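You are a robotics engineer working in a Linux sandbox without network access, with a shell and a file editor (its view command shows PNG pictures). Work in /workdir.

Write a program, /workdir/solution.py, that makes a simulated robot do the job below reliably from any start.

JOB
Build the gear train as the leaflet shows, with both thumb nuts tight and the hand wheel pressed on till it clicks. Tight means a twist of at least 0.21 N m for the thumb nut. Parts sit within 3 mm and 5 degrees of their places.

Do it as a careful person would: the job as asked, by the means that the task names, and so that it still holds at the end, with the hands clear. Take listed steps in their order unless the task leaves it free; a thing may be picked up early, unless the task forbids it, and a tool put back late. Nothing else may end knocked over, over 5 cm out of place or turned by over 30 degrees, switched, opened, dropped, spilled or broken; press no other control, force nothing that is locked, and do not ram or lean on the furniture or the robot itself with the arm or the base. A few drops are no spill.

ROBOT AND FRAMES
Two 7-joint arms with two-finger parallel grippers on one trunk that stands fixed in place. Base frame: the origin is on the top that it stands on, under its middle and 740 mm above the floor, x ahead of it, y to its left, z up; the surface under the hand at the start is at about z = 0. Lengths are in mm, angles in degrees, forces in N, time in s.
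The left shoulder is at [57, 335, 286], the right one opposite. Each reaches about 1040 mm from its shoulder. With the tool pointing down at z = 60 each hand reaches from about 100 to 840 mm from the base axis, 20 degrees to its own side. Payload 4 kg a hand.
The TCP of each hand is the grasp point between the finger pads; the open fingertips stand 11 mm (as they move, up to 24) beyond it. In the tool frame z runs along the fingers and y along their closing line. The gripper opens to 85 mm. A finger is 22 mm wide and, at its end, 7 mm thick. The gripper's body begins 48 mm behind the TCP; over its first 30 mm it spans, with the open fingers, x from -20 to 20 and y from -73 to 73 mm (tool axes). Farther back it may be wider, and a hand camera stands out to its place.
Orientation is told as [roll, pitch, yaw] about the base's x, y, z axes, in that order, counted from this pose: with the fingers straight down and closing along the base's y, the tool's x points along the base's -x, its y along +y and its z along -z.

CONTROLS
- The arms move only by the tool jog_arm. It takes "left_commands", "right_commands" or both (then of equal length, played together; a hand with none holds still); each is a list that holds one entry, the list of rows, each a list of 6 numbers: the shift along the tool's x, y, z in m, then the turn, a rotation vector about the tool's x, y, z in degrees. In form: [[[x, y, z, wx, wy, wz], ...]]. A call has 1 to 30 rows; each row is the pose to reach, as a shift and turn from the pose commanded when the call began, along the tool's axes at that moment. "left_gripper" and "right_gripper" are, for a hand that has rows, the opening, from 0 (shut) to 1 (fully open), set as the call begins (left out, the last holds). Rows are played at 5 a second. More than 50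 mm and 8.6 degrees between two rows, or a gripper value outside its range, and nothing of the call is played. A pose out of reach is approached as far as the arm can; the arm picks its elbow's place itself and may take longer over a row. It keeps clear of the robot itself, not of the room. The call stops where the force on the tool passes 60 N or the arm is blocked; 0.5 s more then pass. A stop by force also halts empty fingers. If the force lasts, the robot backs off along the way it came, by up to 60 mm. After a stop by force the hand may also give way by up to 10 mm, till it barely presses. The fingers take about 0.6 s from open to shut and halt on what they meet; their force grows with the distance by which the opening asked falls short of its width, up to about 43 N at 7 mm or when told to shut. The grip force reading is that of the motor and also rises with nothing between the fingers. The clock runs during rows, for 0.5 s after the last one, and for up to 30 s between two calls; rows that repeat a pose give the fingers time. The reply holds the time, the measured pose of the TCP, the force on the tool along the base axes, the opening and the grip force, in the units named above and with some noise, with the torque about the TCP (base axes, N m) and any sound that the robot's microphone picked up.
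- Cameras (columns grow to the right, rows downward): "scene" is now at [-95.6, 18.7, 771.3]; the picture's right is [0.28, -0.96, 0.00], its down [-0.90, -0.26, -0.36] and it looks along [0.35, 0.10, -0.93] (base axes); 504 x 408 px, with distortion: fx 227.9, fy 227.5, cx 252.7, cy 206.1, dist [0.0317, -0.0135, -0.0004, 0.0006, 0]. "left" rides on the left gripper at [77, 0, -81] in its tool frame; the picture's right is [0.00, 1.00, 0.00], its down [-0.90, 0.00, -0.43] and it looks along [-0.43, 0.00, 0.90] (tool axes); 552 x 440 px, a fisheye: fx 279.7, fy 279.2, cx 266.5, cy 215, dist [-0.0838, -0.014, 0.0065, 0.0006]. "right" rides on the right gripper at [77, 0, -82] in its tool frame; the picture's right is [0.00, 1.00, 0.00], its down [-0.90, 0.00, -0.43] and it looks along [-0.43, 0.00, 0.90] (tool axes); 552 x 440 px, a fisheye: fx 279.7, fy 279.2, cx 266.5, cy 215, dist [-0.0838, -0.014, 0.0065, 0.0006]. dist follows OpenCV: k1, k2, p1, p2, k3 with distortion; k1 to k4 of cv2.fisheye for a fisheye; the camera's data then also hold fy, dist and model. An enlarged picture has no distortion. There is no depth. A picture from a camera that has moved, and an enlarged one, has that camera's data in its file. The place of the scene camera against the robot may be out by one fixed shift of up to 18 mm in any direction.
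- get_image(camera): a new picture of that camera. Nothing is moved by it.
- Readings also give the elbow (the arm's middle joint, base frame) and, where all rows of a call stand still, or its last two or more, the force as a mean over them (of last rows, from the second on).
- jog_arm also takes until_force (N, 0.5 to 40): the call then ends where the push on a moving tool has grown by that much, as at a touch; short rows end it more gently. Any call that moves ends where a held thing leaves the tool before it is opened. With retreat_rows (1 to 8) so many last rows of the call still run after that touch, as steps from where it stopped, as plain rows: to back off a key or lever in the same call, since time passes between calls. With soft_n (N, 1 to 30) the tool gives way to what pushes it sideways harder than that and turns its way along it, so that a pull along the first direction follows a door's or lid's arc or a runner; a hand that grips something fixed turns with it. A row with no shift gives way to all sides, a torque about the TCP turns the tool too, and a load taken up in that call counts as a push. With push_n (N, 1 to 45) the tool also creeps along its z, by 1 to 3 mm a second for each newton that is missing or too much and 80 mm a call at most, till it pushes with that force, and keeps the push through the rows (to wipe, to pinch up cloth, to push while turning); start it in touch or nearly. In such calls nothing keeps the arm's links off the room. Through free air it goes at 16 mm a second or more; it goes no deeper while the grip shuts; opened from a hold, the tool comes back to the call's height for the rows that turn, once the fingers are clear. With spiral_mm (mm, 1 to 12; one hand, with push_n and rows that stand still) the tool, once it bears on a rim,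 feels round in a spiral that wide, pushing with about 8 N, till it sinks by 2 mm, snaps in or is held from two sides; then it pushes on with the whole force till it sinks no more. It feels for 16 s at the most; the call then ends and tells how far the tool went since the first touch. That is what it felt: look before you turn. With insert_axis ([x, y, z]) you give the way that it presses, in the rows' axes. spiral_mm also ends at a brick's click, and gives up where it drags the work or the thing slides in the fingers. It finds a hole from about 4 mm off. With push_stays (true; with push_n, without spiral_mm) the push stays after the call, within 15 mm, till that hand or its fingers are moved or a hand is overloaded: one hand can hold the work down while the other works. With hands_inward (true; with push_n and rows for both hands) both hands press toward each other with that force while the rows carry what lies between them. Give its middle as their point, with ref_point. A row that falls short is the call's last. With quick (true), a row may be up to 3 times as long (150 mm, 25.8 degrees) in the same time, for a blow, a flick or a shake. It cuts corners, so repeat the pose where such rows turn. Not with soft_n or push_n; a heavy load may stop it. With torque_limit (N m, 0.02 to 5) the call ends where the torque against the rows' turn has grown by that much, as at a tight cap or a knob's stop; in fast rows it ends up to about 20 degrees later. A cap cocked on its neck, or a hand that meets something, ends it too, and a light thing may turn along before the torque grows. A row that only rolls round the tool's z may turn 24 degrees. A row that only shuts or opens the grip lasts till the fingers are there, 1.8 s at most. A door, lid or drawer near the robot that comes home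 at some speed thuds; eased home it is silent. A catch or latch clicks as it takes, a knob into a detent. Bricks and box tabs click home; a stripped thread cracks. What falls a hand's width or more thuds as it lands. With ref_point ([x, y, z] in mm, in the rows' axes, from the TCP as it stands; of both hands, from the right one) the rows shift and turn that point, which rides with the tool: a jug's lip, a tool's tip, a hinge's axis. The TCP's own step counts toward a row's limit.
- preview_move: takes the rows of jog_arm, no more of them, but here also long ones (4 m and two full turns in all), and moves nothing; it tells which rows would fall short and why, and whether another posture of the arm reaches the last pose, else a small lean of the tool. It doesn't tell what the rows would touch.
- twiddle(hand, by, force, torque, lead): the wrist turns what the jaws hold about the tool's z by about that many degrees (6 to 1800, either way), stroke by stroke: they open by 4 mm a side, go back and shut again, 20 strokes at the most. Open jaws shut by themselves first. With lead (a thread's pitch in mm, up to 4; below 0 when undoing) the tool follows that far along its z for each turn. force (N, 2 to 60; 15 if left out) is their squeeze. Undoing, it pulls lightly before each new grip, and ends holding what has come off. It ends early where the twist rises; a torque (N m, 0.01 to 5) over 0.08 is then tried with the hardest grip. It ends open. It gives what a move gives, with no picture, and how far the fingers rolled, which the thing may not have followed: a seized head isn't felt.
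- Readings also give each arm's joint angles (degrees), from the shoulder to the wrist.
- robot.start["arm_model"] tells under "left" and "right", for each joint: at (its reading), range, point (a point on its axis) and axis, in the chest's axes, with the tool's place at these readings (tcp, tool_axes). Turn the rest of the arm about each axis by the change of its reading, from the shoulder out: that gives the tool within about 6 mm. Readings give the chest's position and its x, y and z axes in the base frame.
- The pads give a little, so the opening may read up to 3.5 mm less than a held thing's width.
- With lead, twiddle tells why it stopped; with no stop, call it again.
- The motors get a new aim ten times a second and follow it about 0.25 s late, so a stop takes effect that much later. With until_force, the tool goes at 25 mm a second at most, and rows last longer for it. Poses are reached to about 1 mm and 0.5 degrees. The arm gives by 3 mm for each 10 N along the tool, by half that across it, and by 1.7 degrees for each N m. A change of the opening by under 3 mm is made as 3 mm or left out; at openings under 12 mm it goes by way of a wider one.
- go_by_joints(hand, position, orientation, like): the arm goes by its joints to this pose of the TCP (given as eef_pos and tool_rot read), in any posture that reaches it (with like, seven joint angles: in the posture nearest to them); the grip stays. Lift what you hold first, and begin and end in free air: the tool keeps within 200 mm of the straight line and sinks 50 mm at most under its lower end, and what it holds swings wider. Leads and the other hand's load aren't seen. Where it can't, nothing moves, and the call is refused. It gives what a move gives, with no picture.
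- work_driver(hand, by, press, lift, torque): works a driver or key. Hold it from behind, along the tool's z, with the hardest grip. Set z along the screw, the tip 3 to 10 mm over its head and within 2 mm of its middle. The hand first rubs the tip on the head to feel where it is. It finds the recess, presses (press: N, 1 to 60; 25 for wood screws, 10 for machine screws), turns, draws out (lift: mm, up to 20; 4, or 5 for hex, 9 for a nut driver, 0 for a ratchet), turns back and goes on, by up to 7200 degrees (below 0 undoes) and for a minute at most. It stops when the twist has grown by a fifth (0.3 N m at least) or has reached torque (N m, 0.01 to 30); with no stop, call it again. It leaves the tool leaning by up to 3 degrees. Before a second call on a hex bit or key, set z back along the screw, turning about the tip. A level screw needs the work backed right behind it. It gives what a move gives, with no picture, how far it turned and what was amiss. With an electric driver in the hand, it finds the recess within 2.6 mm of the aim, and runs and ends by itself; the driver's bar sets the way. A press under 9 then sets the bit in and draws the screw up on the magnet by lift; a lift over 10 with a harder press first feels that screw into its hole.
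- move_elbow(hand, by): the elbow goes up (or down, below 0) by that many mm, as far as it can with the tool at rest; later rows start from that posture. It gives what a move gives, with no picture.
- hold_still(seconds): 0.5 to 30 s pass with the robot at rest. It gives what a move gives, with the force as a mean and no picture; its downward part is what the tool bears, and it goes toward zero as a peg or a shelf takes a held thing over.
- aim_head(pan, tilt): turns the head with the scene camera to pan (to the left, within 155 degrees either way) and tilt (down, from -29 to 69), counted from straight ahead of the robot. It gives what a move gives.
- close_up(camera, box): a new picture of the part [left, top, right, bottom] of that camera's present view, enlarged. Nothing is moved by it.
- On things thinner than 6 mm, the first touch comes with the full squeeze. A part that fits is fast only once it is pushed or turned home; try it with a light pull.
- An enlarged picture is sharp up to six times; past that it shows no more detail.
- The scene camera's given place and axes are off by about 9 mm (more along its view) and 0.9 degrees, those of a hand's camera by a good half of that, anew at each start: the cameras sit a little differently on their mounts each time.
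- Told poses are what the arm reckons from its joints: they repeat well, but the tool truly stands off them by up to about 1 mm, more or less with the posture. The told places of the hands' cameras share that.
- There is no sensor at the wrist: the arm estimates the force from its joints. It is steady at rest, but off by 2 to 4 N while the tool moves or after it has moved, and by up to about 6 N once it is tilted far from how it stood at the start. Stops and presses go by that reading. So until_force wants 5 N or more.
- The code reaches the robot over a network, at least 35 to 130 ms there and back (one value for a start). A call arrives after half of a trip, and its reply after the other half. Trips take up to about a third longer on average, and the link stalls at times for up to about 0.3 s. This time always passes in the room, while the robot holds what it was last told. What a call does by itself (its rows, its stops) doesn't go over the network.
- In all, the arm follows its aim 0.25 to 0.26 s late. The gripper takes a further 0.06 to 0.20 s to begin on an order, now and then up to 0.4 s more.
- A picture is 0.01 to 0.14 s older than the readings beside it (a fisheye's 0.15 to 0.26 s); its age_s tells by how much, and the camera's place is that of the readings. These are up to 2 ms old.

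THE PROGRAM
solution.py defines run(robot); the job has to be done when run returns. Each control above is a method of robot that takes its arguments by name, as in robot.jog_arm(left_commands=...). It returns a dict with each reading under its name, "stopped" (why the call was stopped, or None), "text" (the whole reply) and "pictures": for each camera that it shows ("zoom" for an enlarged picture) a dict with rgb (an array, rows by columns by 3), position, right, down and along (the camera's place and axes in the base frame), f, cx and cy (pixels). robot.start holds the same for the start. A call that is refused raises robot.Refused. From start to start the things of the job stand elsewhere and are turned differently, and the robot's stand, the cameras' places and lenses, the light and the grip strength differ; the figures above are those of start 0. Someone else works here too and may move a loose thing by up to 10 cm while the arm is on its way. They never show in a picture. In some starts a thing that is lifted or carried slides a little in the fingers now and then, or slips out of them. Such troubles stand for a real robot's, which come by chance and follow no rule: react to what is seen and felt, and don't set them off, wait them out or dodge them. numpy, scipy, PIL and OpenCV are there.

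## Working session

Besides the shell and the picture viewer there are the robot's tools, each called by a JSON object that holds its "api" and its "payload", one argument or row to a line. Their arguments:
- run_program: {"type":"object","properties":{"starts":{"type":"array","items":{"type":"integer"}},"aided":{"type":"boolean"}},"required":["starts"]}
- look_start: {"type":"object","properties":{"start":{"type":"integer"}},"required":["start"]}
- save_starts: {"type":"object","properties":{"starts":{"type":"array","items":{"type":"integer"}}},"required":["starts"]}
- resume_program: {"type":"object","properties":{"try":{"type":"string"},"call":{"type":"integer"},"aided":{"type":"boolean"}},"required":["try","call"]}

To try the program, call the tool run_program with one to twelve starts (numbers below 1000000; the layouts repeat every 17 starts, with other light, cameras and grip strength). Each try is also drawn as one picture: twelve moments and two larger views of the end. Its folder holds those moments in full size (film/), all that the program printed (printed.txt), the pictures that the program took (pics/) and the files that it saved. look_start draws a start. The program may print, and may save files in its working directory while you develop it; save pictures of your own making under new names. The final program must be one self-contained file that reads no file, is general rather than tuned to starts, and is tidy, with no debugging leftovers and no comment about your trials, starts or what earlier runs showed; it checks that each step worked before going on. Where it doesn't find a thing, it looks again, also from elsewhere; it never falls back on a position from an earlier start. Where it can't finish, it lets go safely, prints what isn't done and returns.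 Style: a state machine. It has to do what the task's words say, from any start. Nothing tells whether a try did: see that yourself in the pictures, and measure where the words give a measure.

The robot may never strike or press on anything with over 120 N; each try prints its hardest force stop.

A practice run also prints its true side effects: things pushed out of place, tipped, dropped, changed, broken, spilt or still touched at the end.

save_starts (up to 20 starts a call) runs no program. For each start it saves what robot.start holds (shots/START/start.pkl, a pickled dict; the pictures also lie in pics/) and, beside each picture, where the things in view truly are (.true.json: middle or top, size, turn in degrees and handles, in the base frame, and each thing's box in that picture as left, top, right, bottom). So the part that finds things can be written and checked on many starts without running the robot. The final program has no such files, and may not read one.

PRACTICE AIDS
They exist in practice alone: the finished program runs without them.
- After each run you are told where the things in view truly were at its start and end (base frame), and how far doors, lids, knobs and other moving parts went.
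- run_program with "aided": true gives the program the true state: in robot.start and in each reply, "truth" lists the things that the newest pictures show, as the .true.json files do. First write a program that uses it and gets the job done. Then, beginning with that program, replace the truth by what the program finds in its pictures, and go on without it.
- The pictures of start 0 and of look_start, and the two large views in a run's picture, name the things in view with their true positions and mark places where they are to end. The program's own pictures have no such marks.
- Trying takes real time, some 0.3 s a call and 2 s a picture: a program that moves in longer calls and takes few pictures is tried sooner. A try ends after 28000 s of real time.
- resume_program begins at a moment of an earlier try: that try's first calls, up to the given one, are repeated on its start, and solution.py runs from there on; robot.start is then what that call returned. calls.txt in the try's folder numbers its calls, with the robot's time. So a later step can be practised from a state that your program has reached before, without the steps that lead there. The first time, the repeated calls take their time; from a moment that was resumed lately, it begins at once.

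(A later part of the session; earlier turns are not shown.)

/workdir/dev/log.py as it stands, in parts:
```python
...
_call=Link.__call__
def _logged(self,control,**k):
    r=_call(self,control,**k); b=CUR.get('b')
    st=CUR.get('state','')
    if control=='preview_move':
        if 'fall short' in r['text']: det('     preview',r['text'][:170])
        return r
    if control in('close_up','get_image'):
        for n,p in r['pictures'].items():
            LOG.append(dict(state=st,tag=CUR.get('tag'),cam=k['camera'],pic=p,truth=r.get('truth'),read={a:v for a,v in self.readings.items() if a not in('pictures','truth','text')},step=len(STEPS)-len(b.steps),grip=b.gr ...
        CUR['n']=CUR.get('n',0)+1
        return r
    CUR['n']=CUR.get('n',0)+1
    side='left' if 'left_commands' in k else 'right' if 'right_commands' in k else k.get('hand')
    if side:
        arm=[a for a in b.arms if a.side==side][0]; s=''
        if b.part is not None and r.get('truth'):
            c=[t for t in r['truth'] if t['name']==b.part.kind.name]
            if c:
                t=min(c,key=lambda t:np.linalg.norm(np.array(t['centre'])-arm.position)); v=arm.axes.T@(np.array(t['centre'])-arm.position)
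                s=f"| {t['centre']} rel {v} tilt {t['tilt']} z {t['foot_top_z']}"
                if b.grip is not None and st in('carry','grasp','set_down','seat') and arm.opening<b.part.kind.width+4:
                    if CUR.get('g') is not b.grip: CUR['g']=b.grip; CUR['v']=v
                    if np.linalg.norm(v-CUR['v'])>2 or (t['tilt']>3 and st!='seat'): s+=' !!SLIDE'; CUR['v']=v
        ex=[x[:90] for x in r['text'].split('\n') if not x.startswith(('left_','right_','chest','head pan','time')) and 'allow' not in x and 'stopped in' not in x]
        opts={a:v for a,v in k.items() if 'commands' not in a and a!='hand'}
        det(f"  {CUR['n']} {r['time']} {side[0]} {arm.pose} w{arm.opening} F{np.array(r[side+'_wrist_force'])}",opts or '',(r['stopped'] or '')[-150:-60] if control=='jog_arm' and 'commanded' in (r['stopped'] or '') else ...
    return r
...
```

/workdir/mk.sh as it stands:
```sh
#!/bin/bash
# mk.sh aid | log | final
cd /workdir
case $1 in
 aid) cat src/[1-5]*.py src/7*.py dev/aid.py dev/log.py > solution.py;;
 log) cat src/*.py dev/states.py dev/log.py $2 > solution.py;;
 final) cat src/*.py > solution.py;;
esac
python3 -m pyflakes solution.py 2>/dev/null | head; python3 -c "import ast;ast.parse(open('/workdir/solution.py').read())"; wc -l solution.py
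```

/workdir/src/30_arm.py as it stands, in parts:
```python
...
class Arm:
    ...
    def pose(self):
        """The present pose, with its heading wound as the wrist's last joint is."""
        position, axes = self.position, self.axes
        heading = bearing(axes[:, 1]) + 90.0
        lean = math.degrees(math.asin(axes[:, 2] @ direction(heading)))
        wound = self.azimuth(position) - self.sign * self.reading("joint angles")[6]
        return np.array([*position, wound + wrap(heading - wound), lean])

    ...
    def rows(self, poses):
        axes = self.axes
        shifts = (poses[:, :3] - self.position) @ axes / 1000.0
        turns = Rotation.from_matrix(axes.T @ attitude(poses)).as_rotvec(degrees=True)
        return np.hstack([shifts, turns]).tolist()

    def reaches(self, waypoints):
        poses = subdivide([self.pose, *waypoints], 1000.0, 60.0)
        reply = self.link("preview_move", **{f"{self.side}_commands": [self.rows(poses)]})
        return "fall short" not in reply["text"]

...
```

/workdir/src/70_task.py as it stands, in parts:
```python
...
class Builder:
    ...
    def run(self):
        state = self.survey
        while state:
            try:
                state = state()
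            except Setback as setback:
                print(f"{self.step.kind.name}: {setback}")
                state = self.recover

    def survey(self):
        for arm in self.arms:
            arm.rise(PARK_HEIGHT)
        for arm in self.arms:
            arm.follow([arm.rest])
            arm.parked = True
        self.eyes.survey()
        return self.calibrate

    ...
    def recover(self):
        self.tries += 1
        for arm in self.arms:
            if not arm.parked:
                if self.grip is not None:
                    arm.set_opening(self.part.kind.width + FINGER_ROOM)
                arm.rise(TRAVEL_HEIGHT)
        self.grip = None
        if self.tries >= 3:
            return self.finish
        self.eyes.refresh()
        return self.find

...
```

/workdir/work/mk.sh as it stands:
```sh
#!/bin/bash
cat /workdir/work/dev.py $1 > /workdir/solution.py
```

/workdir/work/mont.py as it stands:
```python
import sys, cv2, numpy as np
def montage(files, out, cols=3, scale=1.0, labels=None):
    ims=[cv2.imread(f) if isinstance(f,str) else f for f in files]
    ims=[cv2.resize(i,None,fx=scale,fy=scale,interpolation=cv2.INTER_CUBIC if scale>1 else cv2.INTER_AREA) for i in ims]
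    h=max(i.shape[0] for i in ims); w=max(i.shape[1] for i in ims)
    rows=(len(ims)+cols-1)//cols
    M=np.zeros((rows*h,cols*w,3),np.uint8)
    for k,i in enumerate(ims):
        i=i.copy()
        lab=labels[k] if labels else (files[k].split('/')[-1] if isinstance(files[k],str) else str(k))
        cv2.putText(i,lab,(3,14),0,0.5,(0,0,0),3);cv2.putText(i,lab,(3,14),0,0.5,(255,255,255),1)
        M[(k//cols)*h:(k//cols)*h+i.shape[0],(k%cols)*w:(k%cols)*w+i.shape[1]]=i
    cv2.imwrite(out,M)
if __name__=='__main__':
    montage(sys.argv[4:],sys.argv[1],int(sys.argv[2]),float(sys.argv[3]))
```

```bash
cd /workdir; head -70 runs/011_start47/detail.txt | cut -c1-230; rm -f runs/011_start47/log.pkl; du -sh runs/011_start47
```

```text
SURVEY red gear cpu 0
  1 1.2 l [ 454.9  297.5  340.2 -179.9   -0.1] w85.3 F[ 1.2  0.3 -0.9]    
  2 2.4 r [ 448.  -106.3  340.3  179.9    0. ] w85.3 F[ 1.8 -1.  -1.8]    
  3 6.8 l [280.8 476.2 339.9 -46.4  -0.1] w85.3 F[-0.8  1.2 -0.8]    
  4 11.0 l [114.6 644.6 340.4  80.2  -0.4] w85.3 F[ 1.4  0.  -1.1]    
  5 15.3 r [ 277.1 -383.   340.1   46.3    0.2] w85.3 F[ 1.6  0.9 -1.2]    
  6 19.5 r [ 115.4 -645.4  340.6  -80.1    0.3] w85.3 F[ 2.   1.  -0.9]    
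CALIBRATE red gear cpu 1
     preview left hand would fall short: row 7, 8 (row 7: joint 6, 7 at its end (1 is at the shoulder); short by 6.0 mm and 14.0 degrees; another posture of the arm reaches the last p
  16 27.0 l [233.2 386.  237.1 -36.7  -0.2] w85.3 F[ 0.8 -0.7 -0.7] {'left_gripper': 1.0}   
  17 31.2 l [ 358.6  110.3  126.8 -161.    -0.1] w85.3 F[ 1.9 -0.2 -1.3] {'left_gripper': 1.0}   
  20 34.9 l [ 332.7  134.6  190.4 -100.9   -0.1] w85.3 F[ 0.8  0.8 -0.4] {'left_gripper': 1.0}   
  23 38.8 l [298.9 122.9 128.3 -40.9   0. ] w85.3 F[ 0.4 -0.4 -1.2] {'left_gripper': 1.0}   
  27 42.8 l [292.5  87.8 190.8  18.8   0.2] w85.3 F[ 1.   0.8 -0.8] {'left_gripper': 1.0}   
  30 46.8 l [319.   64.7 126.7  79.2   0. ] w85.3 F[-0.2 -0.8 -0.1] {'left_gripper': 1.0}   
  33 49.0 l [318.9  64.8 127.9  79.1  -0. ] w85.3 F[ 0.5  0.3 -0.9]    
  34 52.3 l [249.3 258.  340.1  80.1   0.1] w85.3 F[ 1.4 -0.8 -0.5]    
  35 55.5 l [115.1 645.1 339.5  80.1  -0.1] w85.3 F[ 1.6 -0.7 -1.3]    
  36 59.0 r [ 280.9 -227.   342.7  -63.3   -0.3] w85.3 F[ 0.2 -0.9 -0.7] {'right_gripper': 1.0}   
  37 62.5 r [308.1 130.  126.5 -61.4  -0. ] w85.3 F[ 1.  -0.6 -0.5] {'right_gripper': 1.0}   
  40 66.4 r [290.8 101.1 190.8  -1.9   0.1] w85.3 F[ 1.   0.5 -3. ] {'right_gripper': 1.0}   
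  43 70.3 r [307.3  70.  127.7  58.4   0. ] w85.3 F[0.8 0.8 1. ] {'right_gripper': 1.0}   
  47 74.1 r [342.5  67.8 189.2 118.2   0.3] w85.3 F[ 0.1  1.1 -1.8] {'right_gripper': 1.0}   
  50 78.0 r [360.2  98.2 128.2 178.4  -0.2] w85.3 F[ 0.8 -0.1  0.2] {'right_gripper': 1.0}   
FIND red gear cpu 1
CHOOSE_GRASP red gear cpu 1
     preview right hand would fall short: row 4, 5, 6 (row 4: joint 6, 7 at its end (1 is at the shoulder); short by 9.0 mm and 54.0 degrees; another posture of the arm reaches the la
     preview right hand would fall short: row 5, 6 (row 5: joint 6, 7 at its end (1 is at the shoulder); short by 51.0 mm and 96.0 degrees; another posture of the arm reaches the last
     preview right hand would fall short: row 4, 5, 6 (row 4: joint 6, 7 at its end (1 is at the shoulder); short by 8.0 mm and 40.0 degrees; another posture of the arm reaches the la
     preview right hand would fall short: row 5, 6 (row 5: joint 6, 7 at its end (1 is at the shoulder); short by 44.0 mm and 116.0 degrees; another posture of the arm reaches the las
     preview right hand would fall short: row 4, 5, 6 (row 4: joint 6, 7 at its end (1 is at the shoulder); short by 9.0 mm and 37.0 degrees; another posture of the arm reaches the la
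     preview right hand would fall short: row 5, 6 (row 5: joint 6, 7 at its end (1 is at the shoulder); short by 40.0 mm and 124.0 degrees; another posture of the arm reaches the las
     preview right hand would fall short: row 4, 5, 6 (row 4: joint 6, 7 at its end (1 is at the shoulder); short by 9.0 mm and 49.0 degrees; another posture of the arm reaches the la
     preview right hand would fall short: row 5, 6 (row 5: joint 6, 7 at its end (1 is at the shoulder); short by 46.0 mm and 112.0 degrees; another posture of the arm reaches the las
     preview right hand would fall short: row 4, 5, 6 (row 4: joint 6, 7 at its end (1 is at the shoulder); short by 12.0 mm and 43.0 degrees; another posture of the arm reaches the l
     preview right hand would fall short: row 4, 5, 6 (row 4: joint 6, 7 at its end (1 is at the shoulder); short by 11.0 mm and 47.0 degrees; another posture of the arm reaches the l
     preview right hand would fall short: row 5, 6 (row 5: joint 6, 7 at its end (1 is at the shoulder); short by 43.0 mm and 120.0 degrees; another posture of the arm reaches the las
     preview right hand would fall short: row 4, 5, 6 (row 4: joint 6, 7 at its end (1 is at the shoulder); short by 8.0 mm and 56.0 degrees; another posture of the arm reaches the la
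     preview right hand would fall short: row 5, 6 (row 5: joint 6, 7 at its end (1 is at the shoulder); short by 51.0 mm and 96.0 degrees; another posture of the arm reaches the last
     preview right hand would fall short: row 4, 5, 6 (row 4: joint 6, 7 at its end (1 is at the shoulder); short by 10.0 mm and 56.0 degrees; another posture of the arm reaches the l
     preview right hand would fall short: row 5, 6 (row 5: joint 6, 7 at its end (1 is at the shoulder); short by 49.0 mm and 107.0 degrees; another posture of the arm reaches the las
     preview right hand would fall short: row 4, 5, 6 (row 4: joint 6, 7 at its end (1 is at the shoulder); short by 12.0 mm and 55.0 degrees; another posture of the arm reaches the l
     preview right hand would fall short: row 5, 6 (row 5: joint 6, 7 at its end (1 is at the shoulder); short by 46.0 mm and 116.0 degrees; another posture of the arm reaches the las
     preview right hand would fall short: row 4, 5, 6 (row 4: joint 6, 7 at its end (1 is at the shoulder); short by 13.0 mm and 64.0 degrees; another posture of the arm reaches the l
     preview right hand would fall short: row 5, 6 (row 5: joint 6, 7 at its end (1 is at the shoulder); short by 49.0 mm and 113.0 degrees; another posture of the arm reaches the las
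     preview right hand would fall short: row 4, 5, 6 (row 4: joint 6, 7 at its end (1 is at the shoulder); short by 11.0 mm and 65.0 degrees; another posture of the arm reaches the l
     preview right hand would fall short: row 5, 6 (row 5: joint 6, 7 at its end (1 is at the shoulder); short by 51.0 mm and 103.0 degrees; another posture of the arm reaches the las
     preview right hand would fall short: row 4, 5, 6 (row 4: joint 6, 7 at its end (1 is at the shoulder); short by 11.0 mm and 66.0 degrees; another posture of the arm reaches the l
     preview right hand would fall short: row 5, 6 (row 5: joint 6, 7 at its end (1 is at the shoulder); short by 51.0 mm and 92.0 degrees; another posture of the arm reaches the last
     preview right hand would fall short: row 4, 5, 6 (row 4: joint 6, 7 at its end (1 is at the shoulder); short by 14.0 mm and 75.0 degrees; another posture of the arm reaches the l
     preview right hand would fall short: row 5, 6 (row 5: joint 6, 7 at its end (1 is at the shoulder); short by 53.0 mm and 99.0 degrees; another posture of the arm reaches the last
SETBACK no clear way for the right arm
RECOVER red gear cpu 5
     preview right hand would fall short: row 4, 5, 6 (row 4: joint 6, 7 at its end (1 is at the shoulder); short by 9.0 mm and 54.0 degrees; another posture of the arm reaches the la
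     preview right hand would fall short: row 5, 6 (row 5: joint 6, 7 at its end (1 is at the shoulder); short by 51.0 mm and 96.0 degrees; another posture of the arm reaches the last
     preview right hand would fall short: row 4, 5, 6 (row 4: joint 6, 7 at its end (1 is at the shoulder); short by 8.0 mm and 40.0 degrees; another posture of the arm reaches the la
     preview right hand would fall short: row 5, 6 (row 5: joint 6, 7 at its end (1 is at the shoulder); short by 44.0 mm and 116.0 degrees; another posture of the arm reaches the las
     preview right hand would fall short: row 4, 5, 6 (row 4: joint 6, 7 at its end (1 is at the shoulder); short by 9.0 mm and 37.0 degrees; another posture of the arm reaches the la
     preview right hand would fall short: row 5, 6 (row 5: joint 6, 7 at its end (1 is at the shoulder); short by 40.0 mm and 124.0 degrees; another posture of the arm reaches the las
     preview right hand would fall short: row 4, 5, 6 (row 4: joint 6, 7 at its end (1 is at the shoulder); short by 9.0 mm and 49.0 degrees; another posture of the arm reaches the la
     preview right hand would fall short: row 5, 6 (row 5: joint 6, 7 at its end (1 is at the shoulder); short by 46.0 mm and 112.0 degrees; another posture of the arm reaches the las
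     preview right hand would fall short: row 4, 5, 6 (row 4: joint 6, 7 at its end (1 is at the shoulder); short by 12.0 mm and 43.0 degrees; another posture of the arm reaches the l
     preview right hand would fall short: row 4, 5, 6 (row 4: joint 6, 7 at its end (1 is at the shoulder); short by 11.0 mm and 47.0 degrees; another posture of the arm reaches the l
     preview right hand would fall short: row 5, 6 (row 5: joint 6, 7 at its end (1 is at the shoulder); short by 43.0 mm and 120.0 degrees; another posture of the arm reaches the las
     preview right hand would fall short: row 4, 5, 6 (row 4: joint 6, 7 at its end (1 is at the shoulder); short by 8.0 mm and 56.0 degrees; another posture of the arm reaches the la
     preview right hand would fall short: row 5, 6 (row 5: joint 6, 7 at its end (1 is at the shoulder); short by 51.0 mm and 96.0 degrees; another posture of the arm reaches the last
     preview right hand would fall short: row 4, 5, 6 (row 4: joint 6, 7 at its end (1 is at the shoulder); short by 10.0 mm and 56.0 degrees; another posture of the arm reaches the l
     preview right hand would fall short: row 5, 6 (row 5: joint 6, 7 at its end (1 is at the shoulder); short by 49.0 mm and 107.0 degrees; another posture of the arm reaches the las
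     preview right hand would fall short: row 4, 5, 6 (row 4: joint 6, 7 at its end (1 is at the shoulder); short by 12.0 mm and 55.0 degrees; another posture of the arm reaches the l
     preview right hand would fall short: row 5, 6 (row 5: joint 6, 7 at its end (1 is at the shoulder); short by 46.0 mm and 116.0 degrees; another posture of the arm reaches the las
19M	runs/011_start47
```

```bash
cd /workdir
rm -rf runs/011_start47/pics; python3 - <<'E'
s=open('src/30_arm.py').read()
s=s.replace("""        return np.hstack([shifts, turns]).tolist()
""","""        for before, turn in zip(turns, turns[1:]):      # keep on turning past half a turn
            whole = 360.0 * turn / (np.linalg.norm(turn) + 1e-9)
            turn += whole * round((before - turn) @ whole / 360.0 ** 2)
        return np.hstack([shifts, turns]).tolist()
""")
s=s.replace("1000.0, 60.0)","1000.0, 40.0)")
open('src/30_arm.py','w').write(s)
s=open('src/70_task.py').read()
s=s.replace("""                state = self.recover

""","""                self.tries += 1
                if state == self.finish:
                    break
                state = self.recover if self.tries < 3 else self.finish

""")
s=s.replace("""        self.tries += 1
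        for arm in self.arms:
            if not arm.parked""","""        for arm in self.arms:
            if not arm.parked""").replace("""        if self.tries >= 3:
            return self.finish
""","")
open('src/70_task.py','w').write(s)
s=open('dev/log.py').read()
s=s.replace("""    r=_call(self,control,**k); b=CUR.get('b')
""","""    CUR['all']=CUR.get('all',0)+1
    if CUR['all']>1500 or _time.process_time()>900: raise RuntimeError('dev cap')
    r=_call(self,control,**k); b=CUR.get('b')
""")
open('dev/log.py','w').write(s)
E
./mk.sh aid
```

```text
978 solution.py
```

{"api": "run_program", "payload": {
  "starts": [47],
  "aided": true
}}

```text
start 47: the program ran to its end; ended at 490 s after 465 calls; force stops 0; side effects: none; picture: runs/012_start47/film.png
truly, at the start (base frame, mm): red gear middle [413.0, 397.0, 20.0], turned -112.0 degrees; yellow gear middle [524.0, 175.0, 20.0], turned -134.0 degrees; green gear middle [425.0, 261.0, 15.0], turned 136.0 degrees; short spacer middle [497.0, 238.0, 5.0], turned -7.0 degrees; blue pinion middle [107.0, -203.0, 32.0], turned -163.0 degrees; long pillar middle [267.0, -60.0, 21.0], turned 31.0 degrees; long pillar middle [144.0, -152.0, 21.0], turned -119.0 degrees; bearing bridge middle [361.0, 64.0, 19.0], turned -135.0 degrees; thumb nut middle [226.0, -97.0, 8.0], turned -119.0 degrees; thumb nut middle [123.0, 34.0, 8.0], turned -50.0 degrees; hand wheel middle [196.0, 163.0, 11.0], turned -32.0 degrees; leaflet middle [417.0, -105.0, 133.0], turned -137.0 degrees; cordless heat gun power switch middle [694.0, -314.0, 195.0], turned to -12.0 degrees (shut -12.0, open 12.0); cordless heat gun middle [675.0, -355.0, 99.0], turned -115.0 degrees
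truly, at the end (base frame, mm): red gear middle [339.0, 162.0, 32.0], turned -81.0 degrees; yellow gear middle [313.0, 137.0, 32.0], turned -67.0 degrees; green gear middle [288.0, 111.0, 37.0], turned -160.0 degrees; short spacer middle [288.0, 111.0, 17.0], turned 11.0 degrees; blue pinion middle [262.0, 86.0, 44.0], turned 145.0 degrees; long pillar middle [370.0, 193.0, 31.0], turned -44.0 degrees; long pillar middle [190.0, -104.0, 8.0], turned -90.0 degrees; bearing bridge middle [361.0, 64.0, 19.0], turned -135.0 degrees; thumb nut middle [230.0, -98.0, 8.0], turned -111.0 degrees; thumb nut middle [123.0, 34.0, 8.0], turned -50.0 degrees; hand wheel middle [196.0, 163.0, 11.0], turned -32.0 degrees; leaflet middle [417.0, -105.0, 133.0], turned -137.0 degrees; filament spool middle [283.0, -735.0, 33.0], turned 45.0 degrees
truly, parts that move: cordless heat gun power switch turns from -12 (shut) to 12 (open) degrees: -12 at the start, -12 to -12 on the way, -12 at the end
short spacer: the fingers met something on the way down
REFRESH [{'name': 'short spacer', 'centre': [497.0, 238.0, 5.0], 'size': [15.0, 15.0, 10.0], 'yaw': -7.0, 'tilt': 0, 'foot_top_z': [0.0, 10.0]}]
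relay blue pinion right -30.0
long pillar: the left arm was stopped in row 6 (left hand): the held thing left the tool; the commanded pose is now the measured one
REFRESH [{'name': 'long pillar', 'centre': [370.0, 193.0, 31.0], 'size': [18.0, 18.0, 43.0], 'yaw': -44.0, 'tilt': 0, 'foot_top_z': [10.0, 53.0]}, {'name': 'long pillar', 'centre': [190.0, -103.0, 8.0], 'size': [18.0, 18.0, 43.0], 'yaw': -82.0, 'tilt': 90, 'foot_top_z': [-3.0, 20.0]}]
TILTED {'name': 'long pillar', 'centre': [190.0, -103.0, 8.0], 'size': [18.0, 18.0, 43.0], 'yaw': -82.0, 'tilt': 90, 'foot_top_z': [-3.0, 20.0]}
long pillar: the fingers closed to 0.0 mm
REFRESH [{'name': 'long pillar', 'centre': [370.0, 193.0, 31.0], 'size': [18.0, 18.0, 43.0], 'yaw': -44.0, 'tilt': 0, 'foot_top_z': [10.0, 53.0]}, {'name': 'long pillar', 'centre': [190.0, -104.0, 8.0], 'size': [18.0, 18.0, 43.0], 'yaw': -90.0, 'tilt': 90, 'foot_top_z': [-3.0, 20.0]}]
TILTED {'name': 'long pillar', 'centre': [190.0, -104.0, 8.0], 'size': [18.0, 18.0, 43.0], 'yaw': -90.0, 'tilt': 90, 'foot_top_z': [-3.0, 20.0]}
long pillar: the fingers closed to 0.0 mm
long pillar: the left arm was stopped in row 3 (left hand): the held thing left the tool; the commanded pose is now the measured one
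```

```bash
cd /workdir; d=$(ls -d runs/012*); grep -v -E '^  [0-9]+ ' $d/detail.txt | cut -c1-200 | grep -v -E '^(FIND|APPROACH|GRASP|CARRY|INSPECT|SEAT)' | head -60
```

```text
SURVEY red gear cpu 1
CALIBRATE red gear cpu 1
CHOOSE_GRASP red gear cpu 1
  plan left [413. 397.   0.] 15 0.0 45 None
   seated? [{'name': 'red gear', 'centre': [339.0, 162.0, 32.0], 'size': [52.0, 52.0, 40.0], 'yaw': -81.0, 'tilt': 0, 'foot_top_z': [12.0, 52.0]}]
CHOOSE_GRASP yellow gear cpu 1
  plan left [524. 175.   0.] -30 0.0 45 None
   seated? [{'name': 'yellow gear', 'centre': [313.0, 137.0, 32.0], 'size': [52.0, 52.0, 40.0], 'yaw': -62.0, 'tilt': 0, 'foot_top_z': [12.0, 52.0]}]
CHOOSE_GRASP short spacer cpu 1
  plan left [497. 238.   0.] -15 0.0 45 None
SETBACK the fingers met something on the way down
RECOVER short spacer cpu 2
CHOOSE_GRASP short spacer cpu 2
  plan left [497. 238.   0.] 30 0.0 45 None
   seated? [{'name': 'short spacer', 'centre': [288.0, 111.0, 17.0], 'size': [15.0, 15.0, 10.0], 'yaw': 11.0, 'tilt': 0, 'foot_top_z': [12.0, 22.0]}]
CHOOSE_GRASP green gear cpu 2
  plan left [462. 185.   0.] -15 0.0 45 None
   seated? [{'name': 'green gear', 'centre': [288.0, 111.0, 37.0], 'size': [52.0, 52.0, 30.0], 'yaw': -161.0, 'tilt': 0, 'foot_top_z': [22.0, 52.0]}]
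CHOOSE_GRASP blue pinion cpu 2
     preview left hand would fall short: row 1, 2, 3, 4 (row 1: joint 1 at its end (1 is at the shoulder); short by 80.0 mm and 20.0 degrees; another posture of the arm reaches the la
     preview left hand would fall short: row 4, 5 (row 4: joint 1 at its end (1 is at the shoulder); short by 308.0 mm and 0.0 degrees; another posture of the arm reaches the last pos
     preview left hand would fall short: row 1, 2, 3, 4 (row 1: joint 1 at its end (1 is at the shoulder); short by 80.0 mm and 20.0 degrees; another posture of the arm reaches the la
     preview left hand would fall short: row 4, 5 (row 4: joint 1 at its end (1 is at the shoulder); short by 308.0 mm and 0.0 degrees; another posture of the arm reaches the last pos
     preview left hand would fall short: row 1, 2 (row 1: joint 1 at its end (1 is at the shoulder); short by 322.0 mm and 26.0 degrees; another posture of the arm reaches the last po
     preview left hand would fall short: row 2, 3 (row 2: joint 1 at its end (1 is at the shoulder); short by 308.0 mm and 0.0 degrees; another posture of the arm reaches the last pos
     preview left hand would fall short: row 1, 2 (row 1: joint 1 at its end (1 is at the shoulder); short by 322.0 mm and 26.0 degrees; another posture of the arm reaches the last po
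     preview left hand would fall short: row 2, 3 (row 2: joint 1 at its end (1 is at the shoulder); short by 308.0 mm and 0.0 degrees; another posture of the arm reaches the last pos
     preview left hand would fall short: row 1, 2 (row 1: joint 1 at its end (1 is at the shoulder); short by 322.0 mm and 13.0 degrees; another posture of the arm reaches the last po
     preview left hand would fall short: row 2, 3 (row 2: joint 1 at its end (1 is at the shoulder); short by 306.0 mm and 1.0 degrees; another posture of the arm reaches the last pos
     preview left hand would fall short: row 1, 2 (row 1: joint 1 at its end (1 is at the shoulder); short by 322.0 mm and 13.0 degrees; another posture of the arm reaches the last po
     preview left hand would fall short: row 2, 3 (row 2: joint 1 at its end (1 is at the shoulder); short by 306.0 mm and 1.0 degrees; another posture of the arm reaches the last pos
     preview left hand would fall short: row 1, 2, 3 (row 1: joint 1 at its end (1 is at the shoulder); short by 141.0 mm and 18.0 degrees; another posture of the arm reaches the last
     preview left hand would fall short: row 3, 4 (row 3: joint 1 at its end (1 is at the shoulder); short by 308.0 mm and 0.0 degrees; another posture of the arm reaches the last pos
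     preview left hand would fall short: row 1, 2, 3 (row 1: joint 1 at its end (1 is at the shoulder); short by 141.0 mm and 18.0 degrees; another posture of the arm reaches the last
     preview left hand would fall short: row 3, 4 (row 3: joint 1 at its end (1 is at the shoulder); short by 308.0 mm and 0.0 degrees; another posture of the arm reaches the last pos
     preview left hand would fall short: row 1, 2, 3, 4, 5, 6, 7 (row 1: joint 1 at its end (1 is at the shoulder); short by 19.0 mm and 11.0 degrees; another posture of the arm reach
     preview left hand would fall short: row 7, 8 (row 7: joint 1 at its end (1 is at the shoulder); short by 306.0 mm and 1.0 degrees; another posture of the arm reaches the last pos
     preview left hand would fall short: row 1, 2, 3, 4, 5, 6, 7 (row 1: joint 1 at its end (1 is at the shoulder); short by 19.0 mm and 11.0 degrees; another posture of the arm reach
     preview left hand would fall short: row 7, 8 (row 7: joint 1 at its end (1 is at the shoulder); short by 306.0 mm and 1.0 degrees; another posture of the arm reaches the last pos
     preview left hand would fall short: row 1, 2 (row 1: joint 1 at its end (1 is at the shoulder); short by 322.0 mm and 0.0 degrees; another posture of the arm reaches the last pos
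     preview left hand would fall short: row 2, 3 (row 2: joint 1 at its end (1 is at the shoulder); short by 306.0 mm and 0.0 degrees; another posture of the arm reaches the last pos
     preview left hand would fall short: row 1, 2 (row 1: joint 1 at its end (1 is at the shoulder); short by 322.0 mm and 0.0 degrees; another posture of the arm reaches the last pos
     preview left hand would fall short: row 2, 3 (row 2: joint 1 at its end (1 is at the shoulder); short by 306.0 mm and 0.0 degrees; another posture of the arm reaches the last pos
     preview left hand would fall short: row 1, 2, 3, 4 (row 1: joint 1 at its end (1 is at the shoulder); short by 80.0 mm and 20.0 degrees; another posture of the arm reaches the la
     preview left hand would fall short: row 4, 5 (row 4: joint 1 at its end (1 is at the shoulder); short by 308.0 mm and 0.0 degrees; another posture of the arm reaches the last pos
     preview left hand would fall short: row 1, 2 (row 1: joint 1 at its end (1 is at the shoulder); short by 322.0 mm and 26.0 degrees; another posture of the arm reaches the last po
     preview left hand would fall short: row 2, 3 (row 2: joint 1 at its end (1 is at the shoulder); short by 308.0 mm and 0.0 degrees; another posture of the arm reaches the last pos
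     preview left hand would fall short: row 1, 2 (row 1: joint 1 at its end (1 is at the shoulder); short by 322.0 mm and 13.0 degrees; another posture of the arm reaches the last po
     preview left hand would fall short: row 2, 3 (row 2: joint 1 at its end (1 is at the shoulder); short by 306.0 mm and 1.0 degrees; another posture of the arm reaches the last pos
     preview left hand would fall short: row 1, 2, 3 (row 1: joint 1 at its end (1 is at the shoulder); short by 141.0 mm and 18.0 degrees; another posture of the arm reaches the last
     preview left hand would fall short: row 3, 4 (row 3: joint 1 at its end (1 is at the shoulder); short by 308.0 mm and 0.0 degrees; another posture of the arm reaches the last pos
     preview left hand would fall short: row 1, 2, 3, 4, 5, 6, 7 (row 1: joint 1 at its end (1 is at the shoulder); short by 19.0 mm and 11.0 degrees; another posture of the arm reach
     preview left hand would fall short: row 7, 8 (row 7: joint 1 at its end (1 is at the shoulder); short by 306.0 mm and 1.0 degrees; another posture of the arm reaches the last pos
     preview left hand would fall short: row 1, 2 (row 1: joint 1 at its end (1 is at the shoulder); short by 322.0 mm and 0.0 degrees; another posture of the arm reaches the last pos
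     preview left hand would fall short: row 2, 3 (row 2: joint 1 at its end (1 is at the shoulder); short by 306.0 mm and 0.0 degrees; another posture of the arm reaches the last pos
     preview left hand would fall short: row 1, 2, 3, 4, 5, 6, 7, 8 (row 1: joint 1 at its end (1 is at the shoulder); short by 10.0 mm and 7.0 degrees; another posture of the arm rea
     preview left hand would fall short: row 3, 4, 5, 6, 7, 8, 9 (row 3: joint 1 at its end (1 is at the shoulder); short by 49.0 mm and 36.0 degrees; another posture of the arm reach
     preview left hand would fall short: row 1, 2 (row 1: joint 1 at its end (1 is at the shoulder); short by 322.0 mm and 13.0 degrees; another posture of the arm reaches the last po
     preview left hand would fall short: row 2, 3 (row 2: joint 1 at its end (1 is at the shoulder); short by 308.0 mm and 0.0 degrees; another posture of the arm reaches the last pos
     preview left hand would fall short: row 1, 2, 3 (row 1: joint 1 at its end (1 is at the shoulder); short by 141.0 mm and 29.0 degrees; another posture of the arm reaches the last
```

```bash
cd /workdir; d=$(ls -d runs/012*); grep -c preview $d/detail.txt; grep preview $d/detail.txt | sed -E 's/row [0-9, ]+//g; s/short by.*//' | sort | uniq -c;  grep -v preview $d/detail.txt | sed -n '/^CHOOSE_GRASP short/,/^RECOVER/p' | head -16| cut -c1-250; echo ...; grep -v preview $d/detail.txt | sed -n '/^CHOOSE_GRASP green/,/^RECOVER/p' | cut -c1-230 | grep -v -E '^(FIND|   seated)' | sed -E "s/F\[[^]]*\]//" | awk 'NR<=14 || NR>=34' | head -120
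```

```text
84
     84      preview left hand would fall short: (: joint 1 at its end (1 is at the shoulder); 
CHOOSE_GRASP short spacer cpu 1
  plan left [497. 238.   0.] -15 0.0 45 None
APPROACH short spacer cpu 1
  117 179.5 l [496.9 238.8 127.3 -14.8  -0.4] w32.1 F[ 2.3  0.1 -0.6] {'left_gripper': 0.36470588235294116}   | [497.0, 238.0, 5.0] rel [  1.2   0.5 122.3] tilt 0 z [0.0, 10.0]
  118 180.5 l [496.6 237.9 128.7 -14.8   0.1] w32.1 F[ 1.8 -1.1 -0.6]    | [497.0, 238.0, 5.0] rel [  0.1   0.  123.7] tilt 0 z [0.0, 10.0]
  121 183.1 l [497.3 238.1  45.5 -15.3   0.2] w32.1 F[-0.4 -0.8 -0.4]    | [497.0, 238.0, 5.0] rel [-0.4 -0.  40.5] tilt 0 z [0.0, 10.0]
GRASP short spacer cpu 1
  124 185.3 l [497.3 237.8  45.9 -14.8   0.1] w32.1 F[ 0.8  0.2 -1.8]    | [497.0, 238.0, 5.0] rel [-0.4  0.  40.9] tilt 0 z [0.0, 10.0]
  125 187.3 l [497.7 238.3  31.5 -14.8   0.1] w32.1 F[ 1.5  0.6 -0.2] {'until_force': 9.0}  row 7 (left hand): the force on the tool changed by as much as was asked; the commanded p  | [497.0, 238.0, 5.0] rel [-0.6  0.5 26.5] tilt 0 z [0.0, 10.0]
SETBACK the fingers met something on the way down
RECOVER short spacer cpu 2
CHOOSE_GRASP short spacer cpu 2
  plan left [497. 238.   0.] 30 0.0 45 None
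APPROACH short spacer cpu 2
  131 201.7 l [227.8 525.5 277.4  30.    0.1] w32.1 F[ 2.3 -1.5 -1.5] {'left_gripper': 0.36470588235294116}   | [497.0, 238.0, 5.0] rel [ 88.9 384.1 271.9] tilt 0 z [0.0, 10.0]
  132 204.9 l [497.8 237.4 129.6  30.   -0.3] w32.1 F[ 0.8 -0.7 -0.9] {'left_gripper': 0.36470588235294116}   | [497.0, 238.0, 5.0] rel [  0.3  -1.4 124.6] tilt 0 z [0.0, 10.0]
...
CHOOSE_GRASP green gear cpu 2
  plan left [462. 185.   0.] -15 0.0 45 None
APPROACH green gear cpu 2
  156 234.3 l [462.9 185.1 127.7 -15.2  -0.2] w31.6  {'left_gripper': 0.36470588235294116}   | [462.0, 185.0, 15.0] rel [ -0.4   0.9 112.7] tilt 0 z [0.0, 30.0]
  157 235.3 l [461.7 184.3 128.8 -15.1  -0. ] w31.6     | [462.0, 185.0, 15.0] rel [  0.1  -1.  113.8] tilt 0 z [0.0, 30.0]
  160 237.9 l [462.4 184.9  66.1 -14.7   0. ] w31.6     | [462.0, 185.0, 15.0] rel [-0.4 -0.1 51.1] tilt 0 z [0.0, 30.0]
GRASP green gear cpu 2
  163 240.3 l [462.4 184.9  65.9 -15.1  -0. ] w31.6     | [462.0, 185.0, 15.0] rel [-0.4 -0.1 50.9] tilt 0 z [0.0, 30.0]
  164 241.3 l [462.4 184.9  65.9 -15.1  -0. ] w31.6     | [462.0, 185.0, 15.0] rel [-0.4 -0.1 50.9] tilt 0 z [0.0, 30.0]
  165 242.3 l [461.  184.9  65.9 -15.1  -0. ] w31.6     | [462.0, 185.0, 15.0] rel [ 0.9 -0.4 50.9] tilt 0 z [0.0, 30.0]
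  166 244.3 l [461.1 185.   45.1 -15.1  -0. ] w31.6  {'until_force': 9.0}   | [462.0, 185.0, 15.0] rel [ 0.9 -0.3 30.1] tilt 0 z [0.0, 30.0]
  167 245.3 l [462.5 185.5  46.3 -15.    0.2] w31.6     | [462.0, 185.0, 15.0] rel [-0.5  0.8 31.3] tilt 0 z [0.0, 30.0]
  168 246.3 l [461.9 184.4  45.2 -15.1   0.2] w31.6     | [462.0, 185.0, 15.0] rel [-0.2 -0.4 30.2] tilt 0 z [0.0, 30.0]
  169 247.3 l [461.9 185.3  45.1 -14.5  -0.1] w31.6     | [462.0, 185.0, 15.0] rel [ 0.2  0.1 30.1] tilt 0 z [0.0, 30.0]
  189 295.9 r [ 108.7 -196.9  128.2   75.2  -29.9] w28.1  {'right_gripper': 0.32941176470588235}   | [107.0, -203.0, 32.0] rel [42.5  0.1 86.6] tilt 0 z [0.0, 64.0]
  190 296.9 r [ 108.7 -195.9  128.1   75.1  -29.8] w28.1     | [107.0, -203.0, 32.0] rel [41.4  0.5 87. ] tilt 0 z [0.0, 64.0]
  193 299.0 r [ 109.1 -196.7  102.1   74.6  -30.3] w28.1     | [107.0, -203.0, 32.0] rel [29.6 -0.4 63.9] tilt 0 z [0.0, 64.0]
GRASP blue pinion cpu 6
  196 301.2 r [ 109.1 -196.6  102.2   75.1  -30.2] w28.1     | [107.0, -203.0, 32.0] rel [29.5 -0.4 64.1] tilt 0 z [0.0, 64.0]
  197 303.8 r [ 108.6 -196.1   68.5   75.1  -30.2] w28.1  {'until_force': 9.0}   | [107.0, -203.0, 32.0] rel [12.2  0.2 35.1] tilt 0 z [0.0, 64.0]
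  198 304.8 r [ 109.5 -197.    68.2   75.   -29.8] w28.1     | [107.0, -203.0, 32.0] rel [12.4 -1.  34.6] tilt 0 z [0.0, 64.0]
  199 305.8 r [ 108.3 -196.    68.2   75.1  -29.9] w28.1     | [107.0, -203.0, 32.0] rel [11.9  0.7 34.9] tilt 0 z [0.0, 64.0]
  200 306.8 r [ 109.2 -195.9   68.    75.   -29.8] w28.1     | [107.0, -203.0, 32.0] rel [11.4 -0.5 34.9] tilt 0 z [0.0, 64.0]
  201 308.6 r [ 109.2 -195.9   68.    75.   -29.8] w11.9  {'right_gripper': 0.0}   | [107.0, -203.0, 32.0] rel [11.4 -0.5 34.9] tilt 0 z [0.0, 64.0]
  202 310.6 r [ 108.5 -196.4  167.4   75.1  -30.2] w11.6     | [106.0, -204.0, 131.0] rel [11.4 -0.5 35.5] tilt 1 z [99.0, 163.0]
CARRY blue pinion cpu 7
  205 315.4 r [114.3 151.  165.3  59.9 -30.1] w11.6     | [110.0, 145.0, 129.0] rel [11.8 -0.8 35.1] tilt 1 z [97.0, 162.0]
SET_DOWN blue pinion cpu 7
  206 317.2 r [113.  151.2  83.2  60.  -29.9] w11.6     | [109.0, 145.0, 47.0] rel [11.7 -0.3 35.1] tilt 1 z [15.0, 79.0]
  207 319.0 r [112.7 151.1  67.8  60.  -30.1] w11.6  {'until_force': 9.0}   | [109.0, 145.0, 32.0] rel [11.8 -0.  34.5] tilt 1 z [0.0, 64.0]
  208 321.2 r [112.6 150.9  67.8  60.  -29.9] w26.5  {'right_gripper': 0.3058823529411765}   | [109.0, 145.0, 32.0] rel [11.9 -0.1 34.5] tilt 0 z [0.0, 64.0]
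  209 322.4 r [113.4 151.6 126.3  60.  -29.8] w26.5     | [109.0, 145.0, 32.0] rel [40.  -0.4 85.8] tilt 0 z [0.0, 64.0]
CHOOSE_GRASP blue pinion cpu 7
  plan right [110.  145.3   0. ] 90 0.0 45 None
APPROACH blue pinion cpu 7
  210 324.8 r [109.7 145.1 128.2  90.3  -0.2] w26.5  {'right_gripper': 0.32941176470588235}   | [109.0, 145.0, 32.0] rel [ 0.2 -0.7 96.2] tilt 0 z [0.0, 64.0]
  211 325.7 r [110.3 145.2 126.9  89.7  -0.2] w26.5     | [109.0, 145.0, 32.0] rel [ 0.1 -1.1 94.9] tilt 0 z [0.0, 64.0]
  214 327.9 r [108.7 145.4 100.2  90.2   0.3] w26.5     | [109.0, 145.0, 32.0] rel [-0.8  0.4 68.2] tilt 0 z [0.0, 64.0]
GRASP blue pinion cpu 7
  217 330.1 r [109.1 144.3 100.3  89.8  -0.1] w26.5     | [109.0, 145.0, 32.0] rel [ 0.8 -0.5 68.3] tilt 0 z [0.0, 64.0]
  218 331.1 r [109.  145.8 100.2  90.3  -0.1] w26.5     | [109.0, 145.0, 32.0] rel [-0.7  0.2 68.2] tilt 0 z [0.0, 64.0]
  219 332.1 r [109.  144.6 100.3  89.8  -0.1] w26.5     | [109.0, 145.0, 32.0] rel [ 0.5 -0.4 68.3] tilt 0 z [0.0, 64.0]
  220 334.7 r [108.7 144.8  65.8  89.8  -0.1] w26.5  {'until_force': 9.0}   | [109.0, 145.0, 32.0] rel [ 0.3  0.2 33.8] tilt 0 z [0.0, 64.0]
  221 335.7 r [109.1 144.8  66.   89.9   0.2] w26.5     | [109.0, 145.0, 32.0] rel [ 0.1 -0.  34. ] tilt 0 z [0.0, 64.0]
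  222 337.5 r [109.1 144.9  66.2  89.9   0.2] w11.9  {'right_gripper': 0.0}   | [109.0, 145.0, 32.0] rel [-0.  -0.  34.2] tilt 1 z [0.0, 64.0]
  223 339.3 r [109.  145.3 164.4  89.9   0.2] w11.9     | [109.0, 145.0, 130.0] rel [-0.4  0.1 34.4] tilt 1 z [98.0, 162.0]
CARRY blue pinion cpu 7
  226 342.6 r [263.1  86.2 164.9  45.3   0. ] w11.6     | [263.0, 86.0, 131.0] rel [-0.2 -0.1 33.9] tilt 0 z [99.0, 163.0]
SEAT blue pinion cpu 7
  227 343.8 r [262.7  85.6 116.7  44.8  -0.2] w11.6     | [262.0, 86.0, 83.0] rel [-0.1 -0.7 33.7] tilt 1 z [50.0, 115.0]
  228 344.8 r [262.4  86.  117.2  45.3   0.2] w11.6     | [262.0, 86.0, 83.0] rel [-0.4 -0.5 34.2] tilt 0 z [51.0, 115.0]
  229 345.8 r [263.2  86.5 116.2  44.8  -0.2] w11.6     | [263.0, 86.0, 82.0] rel [-0.4  0.3 34.2] tilt 1 z [50.0, 114.0]
  232 349.8 r [262.5  85.7  78.   44.8  -0.1] w11.6  {'until_force': 9.0}   | [262.0, 86.0, 44.0] rel [-0.1 -0.4 34. ] tilt 1 z [12.0, 76.0]
INSPECT blue pinion cpu 7
  233 351.5 r [262.5  86.8  77.1  44.8   0. ] w26.5  {'right_gripper': 0.3058823529411765}   | [262.0, 86.0, 44.0] rel [-0.9  0.4 33.1] tilt 0 z [12.0, 76.0]
  234 352.7 r [262.3  86.2 128.7  44.8  -0.2] w26.5     | [262.0, 86.0, 44.0] rel [-0.1 -0.2 84.7] tilt 0 z [12.0, 76.0]
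CHOOSE_GRASP long pillar cpu 7
  plan right [267. -60.   0.] 120 0.0 45 None
APPROACH long pillar cpu 7
  237 357.3 r [267.4 -60.2 128.  120.3  -0. ] w34.3  {'right_gripper': 0.4}   | [267.0, -60.0, 21.0] rel [  0.4  -0.4 107. ] tilt 0 z [0.0, 43.0]
  238 358.3 r [267.6 -59.7 127.8 119.7   0.1] w34.3     | [267.0, -60.0, 21.0] rel [ -0.1  -0.9 106.8] tilt 0 z [0.0, 43.0]
  241 360.6 r [266.  -59.5  78.4 120.1   0.1] w34.3     | [267.0, -60.0, 21.0] rel [-1.   0.8 57.4] tilt 0 z [0.0, 43.0]
GRASP long pillar cpu 7
  244 362.8 r [267.1 -60.5  78.7 120.1   0.1] w34.3     | [267.0, -60.0, 21.0] rel [ 0.4  0.3 57.7] tilt 0 z [0.0, 43.0]
  245 363.8 r [267.1 -59.9  79.6 119.7  -0.1] w34.3     | [267.0, -60.0, 21.0] rel [ 0.1 -0.3 58.6] tilt 0 z [0.0, 43.0]
  246 364.8 r [267.3 -59.7  77.9 120.2  -0.1] w34.3     | [267.0, -60.0, 21.0] rel [-0.  -0.5 56.9] tilt 0 z [0.0, 43.0]
  247 367.6 r [267.1 -59.9  39.1 120.2  -0.1] w34.3  {'until_force': 9.0}   | [267.0, -60.0, 21.0] rel [-0.  -0.2 18.1] tilt 0 z [0.0, 43.0]
  248 368.6 r [267.3 -59.8  38.4 119.9   0.1] w34.3     | [267.0, -60.0, 21.0] rel [-0.1 -0.3 17.4] tilt 0 z [0.0, 43.0]
  249 369.6 r [266.9 -60.   39.6 119.9   0.1] w34.3     | [267.0, -60.0, 21.0] rel [-0.1  0.1 18.6] tilt 0 z [0.0, 43.0]
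  250 370.6 r [267.  -60.1  38.2 119.9   0.1] w34.3     | [267.0, -60.0, 21.0] rel [ 0.1  0.1 17.2] tilt 0 z [0.0, 43.0]
  251 372.4 r [267.  -60.1  38.4 119.9   0.1] w18.1  {'right_gripper': 0.0}   | [267.0, -60.0, 21.0] rel [ 0.1  0.1 17.4] tilt 0 z [0.0, 43.0]
  252 374.4 r [266.5 -60.  137.3 120.3  -0.1] w18.1     | [266.0, -60.0, 120.0] rel [ 0.3 -0.4 17.3] tilt 0 z [99.0, 142.0]
CARRY long pillar cpu 7
  255 378.7 r [370.5 193.7 136.6  44.9   0.3] w18.1     | [370.0, 194.0, 120.0] rel [-0.2 -0.6 16.6] tilt 0 z [98.0, 141.0]
SEAT long pillar cpu 7
  256 379.7 r [370.4 193.4 117.   44.9  -0.1] w18.1     | [370.0, 193.0, 101.0] rel [-0.5  0.1 16. ] tilt 0 z [79.0, 122.0]
  259 385.3 r [370.3 192.8  48.1  44.9  -0.1] w18.1  {'until_force': 9.0}   | [370.0, 193.0, 31.0] rel [-0.  -0.3 17.1] tilt 0 z [10.0, 53.0]
INSPECT long pillar cpu 7
  260 386.9 r [370.3 192.8  48.   44.9  -0.1] w31.6  {'right_gripper': 0.3764705882352941}   | [370.0, 193.0, 31.0] rel [-0.  -0.3 17. ] tilt 0 z [10.0, 53.0]
  261 388.2 r [370.  193.5 128.5  44.9  -0.5] w31.6     | [370.0, 193.0, 31.0] rel [ 0.5  0.  97.5] tilt 0 z [10.0, 53.0]
CHOOSE_GRASP long pillar cpu 7
  264 393.8 r [ 309.2 -106.6  338.9  -80.    -0. ] w31.6     | [144.0, -152.0, 21.0] rel [ 16.  170.  318.2] tilt 0 z [0.0, 43.0]
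  265 397.8 r [ 116.6 -644.9  337.5  -79.9   -0.3] w31.6     | [144.0, -152.0, 21.0] rel [-478.8 -111.2  319.8] tilt 0 z [0.0, 43.0]
  plan left [ 144. -152.    0.] -75 0.0 -135 None
APPROACH long pillar cpu 7
  266 402.3 l [261.  280.7 339.6 -45.3  -0.3] w34.0  {'left_gripper': 0.4}   | [370.0, 193.0, 31.0] rel [140.6 -14.7 307.9] tilt 0 z [10.0, 53.0]
  267 407.7 l [ 143.5 -152.4  129.9  -75.     0.2] w34.0  {'left_gripper': 0.4}   | [144.0, -152.0, 21.0] rel [ -0.6  -0.8 108.9] tilt 0 z [0.0, 43.0]
  268 408.7 l [ 144.1 -151.9  128.1  -75.     0.2] w34.0     | [144.0, -152.0, 21.0] rel [ -0.3  -0.1 107.1] tilt 0 z [0.0, 43.0]
  271 411.0 l [ 144.2 -152.    78.6  -75.    -0.2] w34.0     | [144.0, -152.0, 21.0] rel [ 0.1  0.2 57.6] tilt 0 z [0.0, 43.0]
GRASP long pillar cpu 7
  274 413.2 l [ 144.1 -152.    78.8  -75.    -0.2] w34.0     | [144.0, -152.0, 21.0] rel [ 0.2  0.1 57.8] tilt 0 z [0.0, 43.0]
  275 416.0 l [ 144.5 -152.1   39.   -75.    -0.2] w34.0  {'until_force': 9.0}   | [144.0, -152.0, 21.0] rel [-0.2  0.5 18. ] tilt 0 z [0.0, 43.0]
  276 417.0 l [ 143.9 -152.1   38.8  -75.     0.2] w34.0     | [144.0, -152.0, 21.0] rel [-0.1 -0.1 17.8] tilt 0 z [0.0, 43.0]
  277 418.8 l [ 143.9 -152.1   38.7  -75.     0.2] w18.1  {'left_gripper': 0.0}   | [143.0, -152.0, 21.0] rel [-0.4  0.9 17.7] tilt 0 z [0.0, 43.0]
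  278 420.8 l [ 143.9 -151.6  136.8  -75.     0.1] w18.1     | [143.0, -152.0, 119.0] rel [ 0.1  1.  17.8] tilt 0 z [98.0, 141.0]
CARRY long pillar cpu 7
  281 423.7 l [ 197.8  -25.7  137.2 -111.9    0.3] w0.0   stopped in row 6 (left hand): the held thi ['heard: thud'] | [190.0, -103.0, 9.0] rel [ 74.  -22.  128.5] tilt 91 z [-3.0, 21.0] !!SLIDE
SETBACK the left arm was stopped in row 6 (left hand): the held thing left the tool; the commanded pose is now the measured one
RECOVER long pillar cpu 7
```

```bash
cd /workdir
python3 - <<'E'
import pickle,sys,numpy as np
sys.path.insert(0,'work')
from mont import montage
L=pickle.load(open('runs/012_start47/log.pkl','rb'))
for i,l in enumerate(L):
    g=[(t['centre'],t['yaw']) for t in l['truth'] or [] if t['name']=='green gear']
    if 18<i<42: print(i,l['tag'],l['kind'],l['cam'],l['read']['time'],l['read']['left_eef_pos'],g)
idx=[i for i,l in enumerate(L) if l['tag'] in('confirm','hold','seat')]
idx=idx[0:5]+idx[10:14]+idx[14:17]+idx[22:26]+idx[31:35]
montage([L[i]['pic']['rgb'][...,::-1] for i in idx],'work/m.png',5,0.55,[f"{i} {L[i]['tag']}" for i in idx])
E
```

```text
19 confirm red gear left 107.3 [412.6, 397.3, 127.8] [([425.0, 261.0, 15.0], 136.0)]
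20 confirm red gear left 109.7 [413.7, 396.3, 75.9] [([425.0, 261.0, 15.0], 136.0)]
21 hold red gear left 123.5 [412.6, 396.6, 136.1] [([425.0, 261.0, 15.0], 136.0)]
22 hold red gear left 130.3 [339.4, 162.5, 106.3] [([425.0, 261.0, 15.0], 136.0)]
23 seat red gear left 141.9 [338.6, 160.3, 128.1] [([425.0, 261.0, 15.0], 136.0)]
24 confirm yellow gear left 147.1 [524.0, 175.0, 128.4] [([425.0, 261.0, 15.0], 136.0)]
25 confirm yellow gear left 149.5 [524.0, 175.6, 75.8] [([425.0, 261.0, 15.0], 136.0)]
26 hold yellow gear left 161.5 [523.3, 175.0, 143.3] [([425.0, 261.0, 15.0], 136.0)]
27 hold yellow gear left 168.7 [313.8, 137.0, 113.2] [([425.0, 261.0, 15.0], 136.0)]
28 seat yellow gear left 176.7 [314.0, 136.1, 128.0] [([425.0, 261.0, 15.0], 136.0)]
29 confirm short spacer left 181.6 [496.6, 237.9, 128.6] [([425.0, 261.0, 15.0], 136.0)]
30 confirm short spacer left 184.2 [497.4, 238.2, 45.9] [([470.0, 200.0, 15.0], 136.0)]
31 refresh short spacer scene 198.1 [116.2, 646.1, 339.3] [([462.0, 185.0, 15.0], 134.0)]
32 confirm short spacer left 207.0 [496.9, 238.3, 128.6] [([462.0, 185.0, 15.0], 134.0)]
33 confirm short spacer left 209.6 [497.5, 237.9, 45.9] [([462.0, 185.0, 15.0], 134.0)]
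34 hold short spacer left 219.5 [497.4, 237.9, 124.2] [([462.0, 185.0, 15.0], 134.0)]
35 hold short spacer left 224.6 [288.4, 111.3, 93.7] [([462.0, 185.0, 15.0], 134.0)]
36 seat short spacer left 231.3 [287.9, 111.8, 128.0] [([462.0, 185.0, 15.0], 134.0)]
37 confirm green gear left 236.4 [461.7, 184.3, 128.7] [([462.0, 185.0, 15.0], 134.0)]
38 confirm green gear left 239.0 [462.4, 184.9, 65.9] [([462.0, 185.0, 15.0], 134.0)]
39 hold green gear left 252.2 [461.5, 185.1, 143.6] [([462.0, 184.0, 113.0], 134.0)]
40 hold green gear left 259.2 [288.4, 111.9, 113.4] [([288.0, 113.0, 83.0], -166.0)]
41 seat green gear left 271.2 [287.7, 110.2, 127.6] [([288.0, 111.0, 37.0], -161.0)]
```

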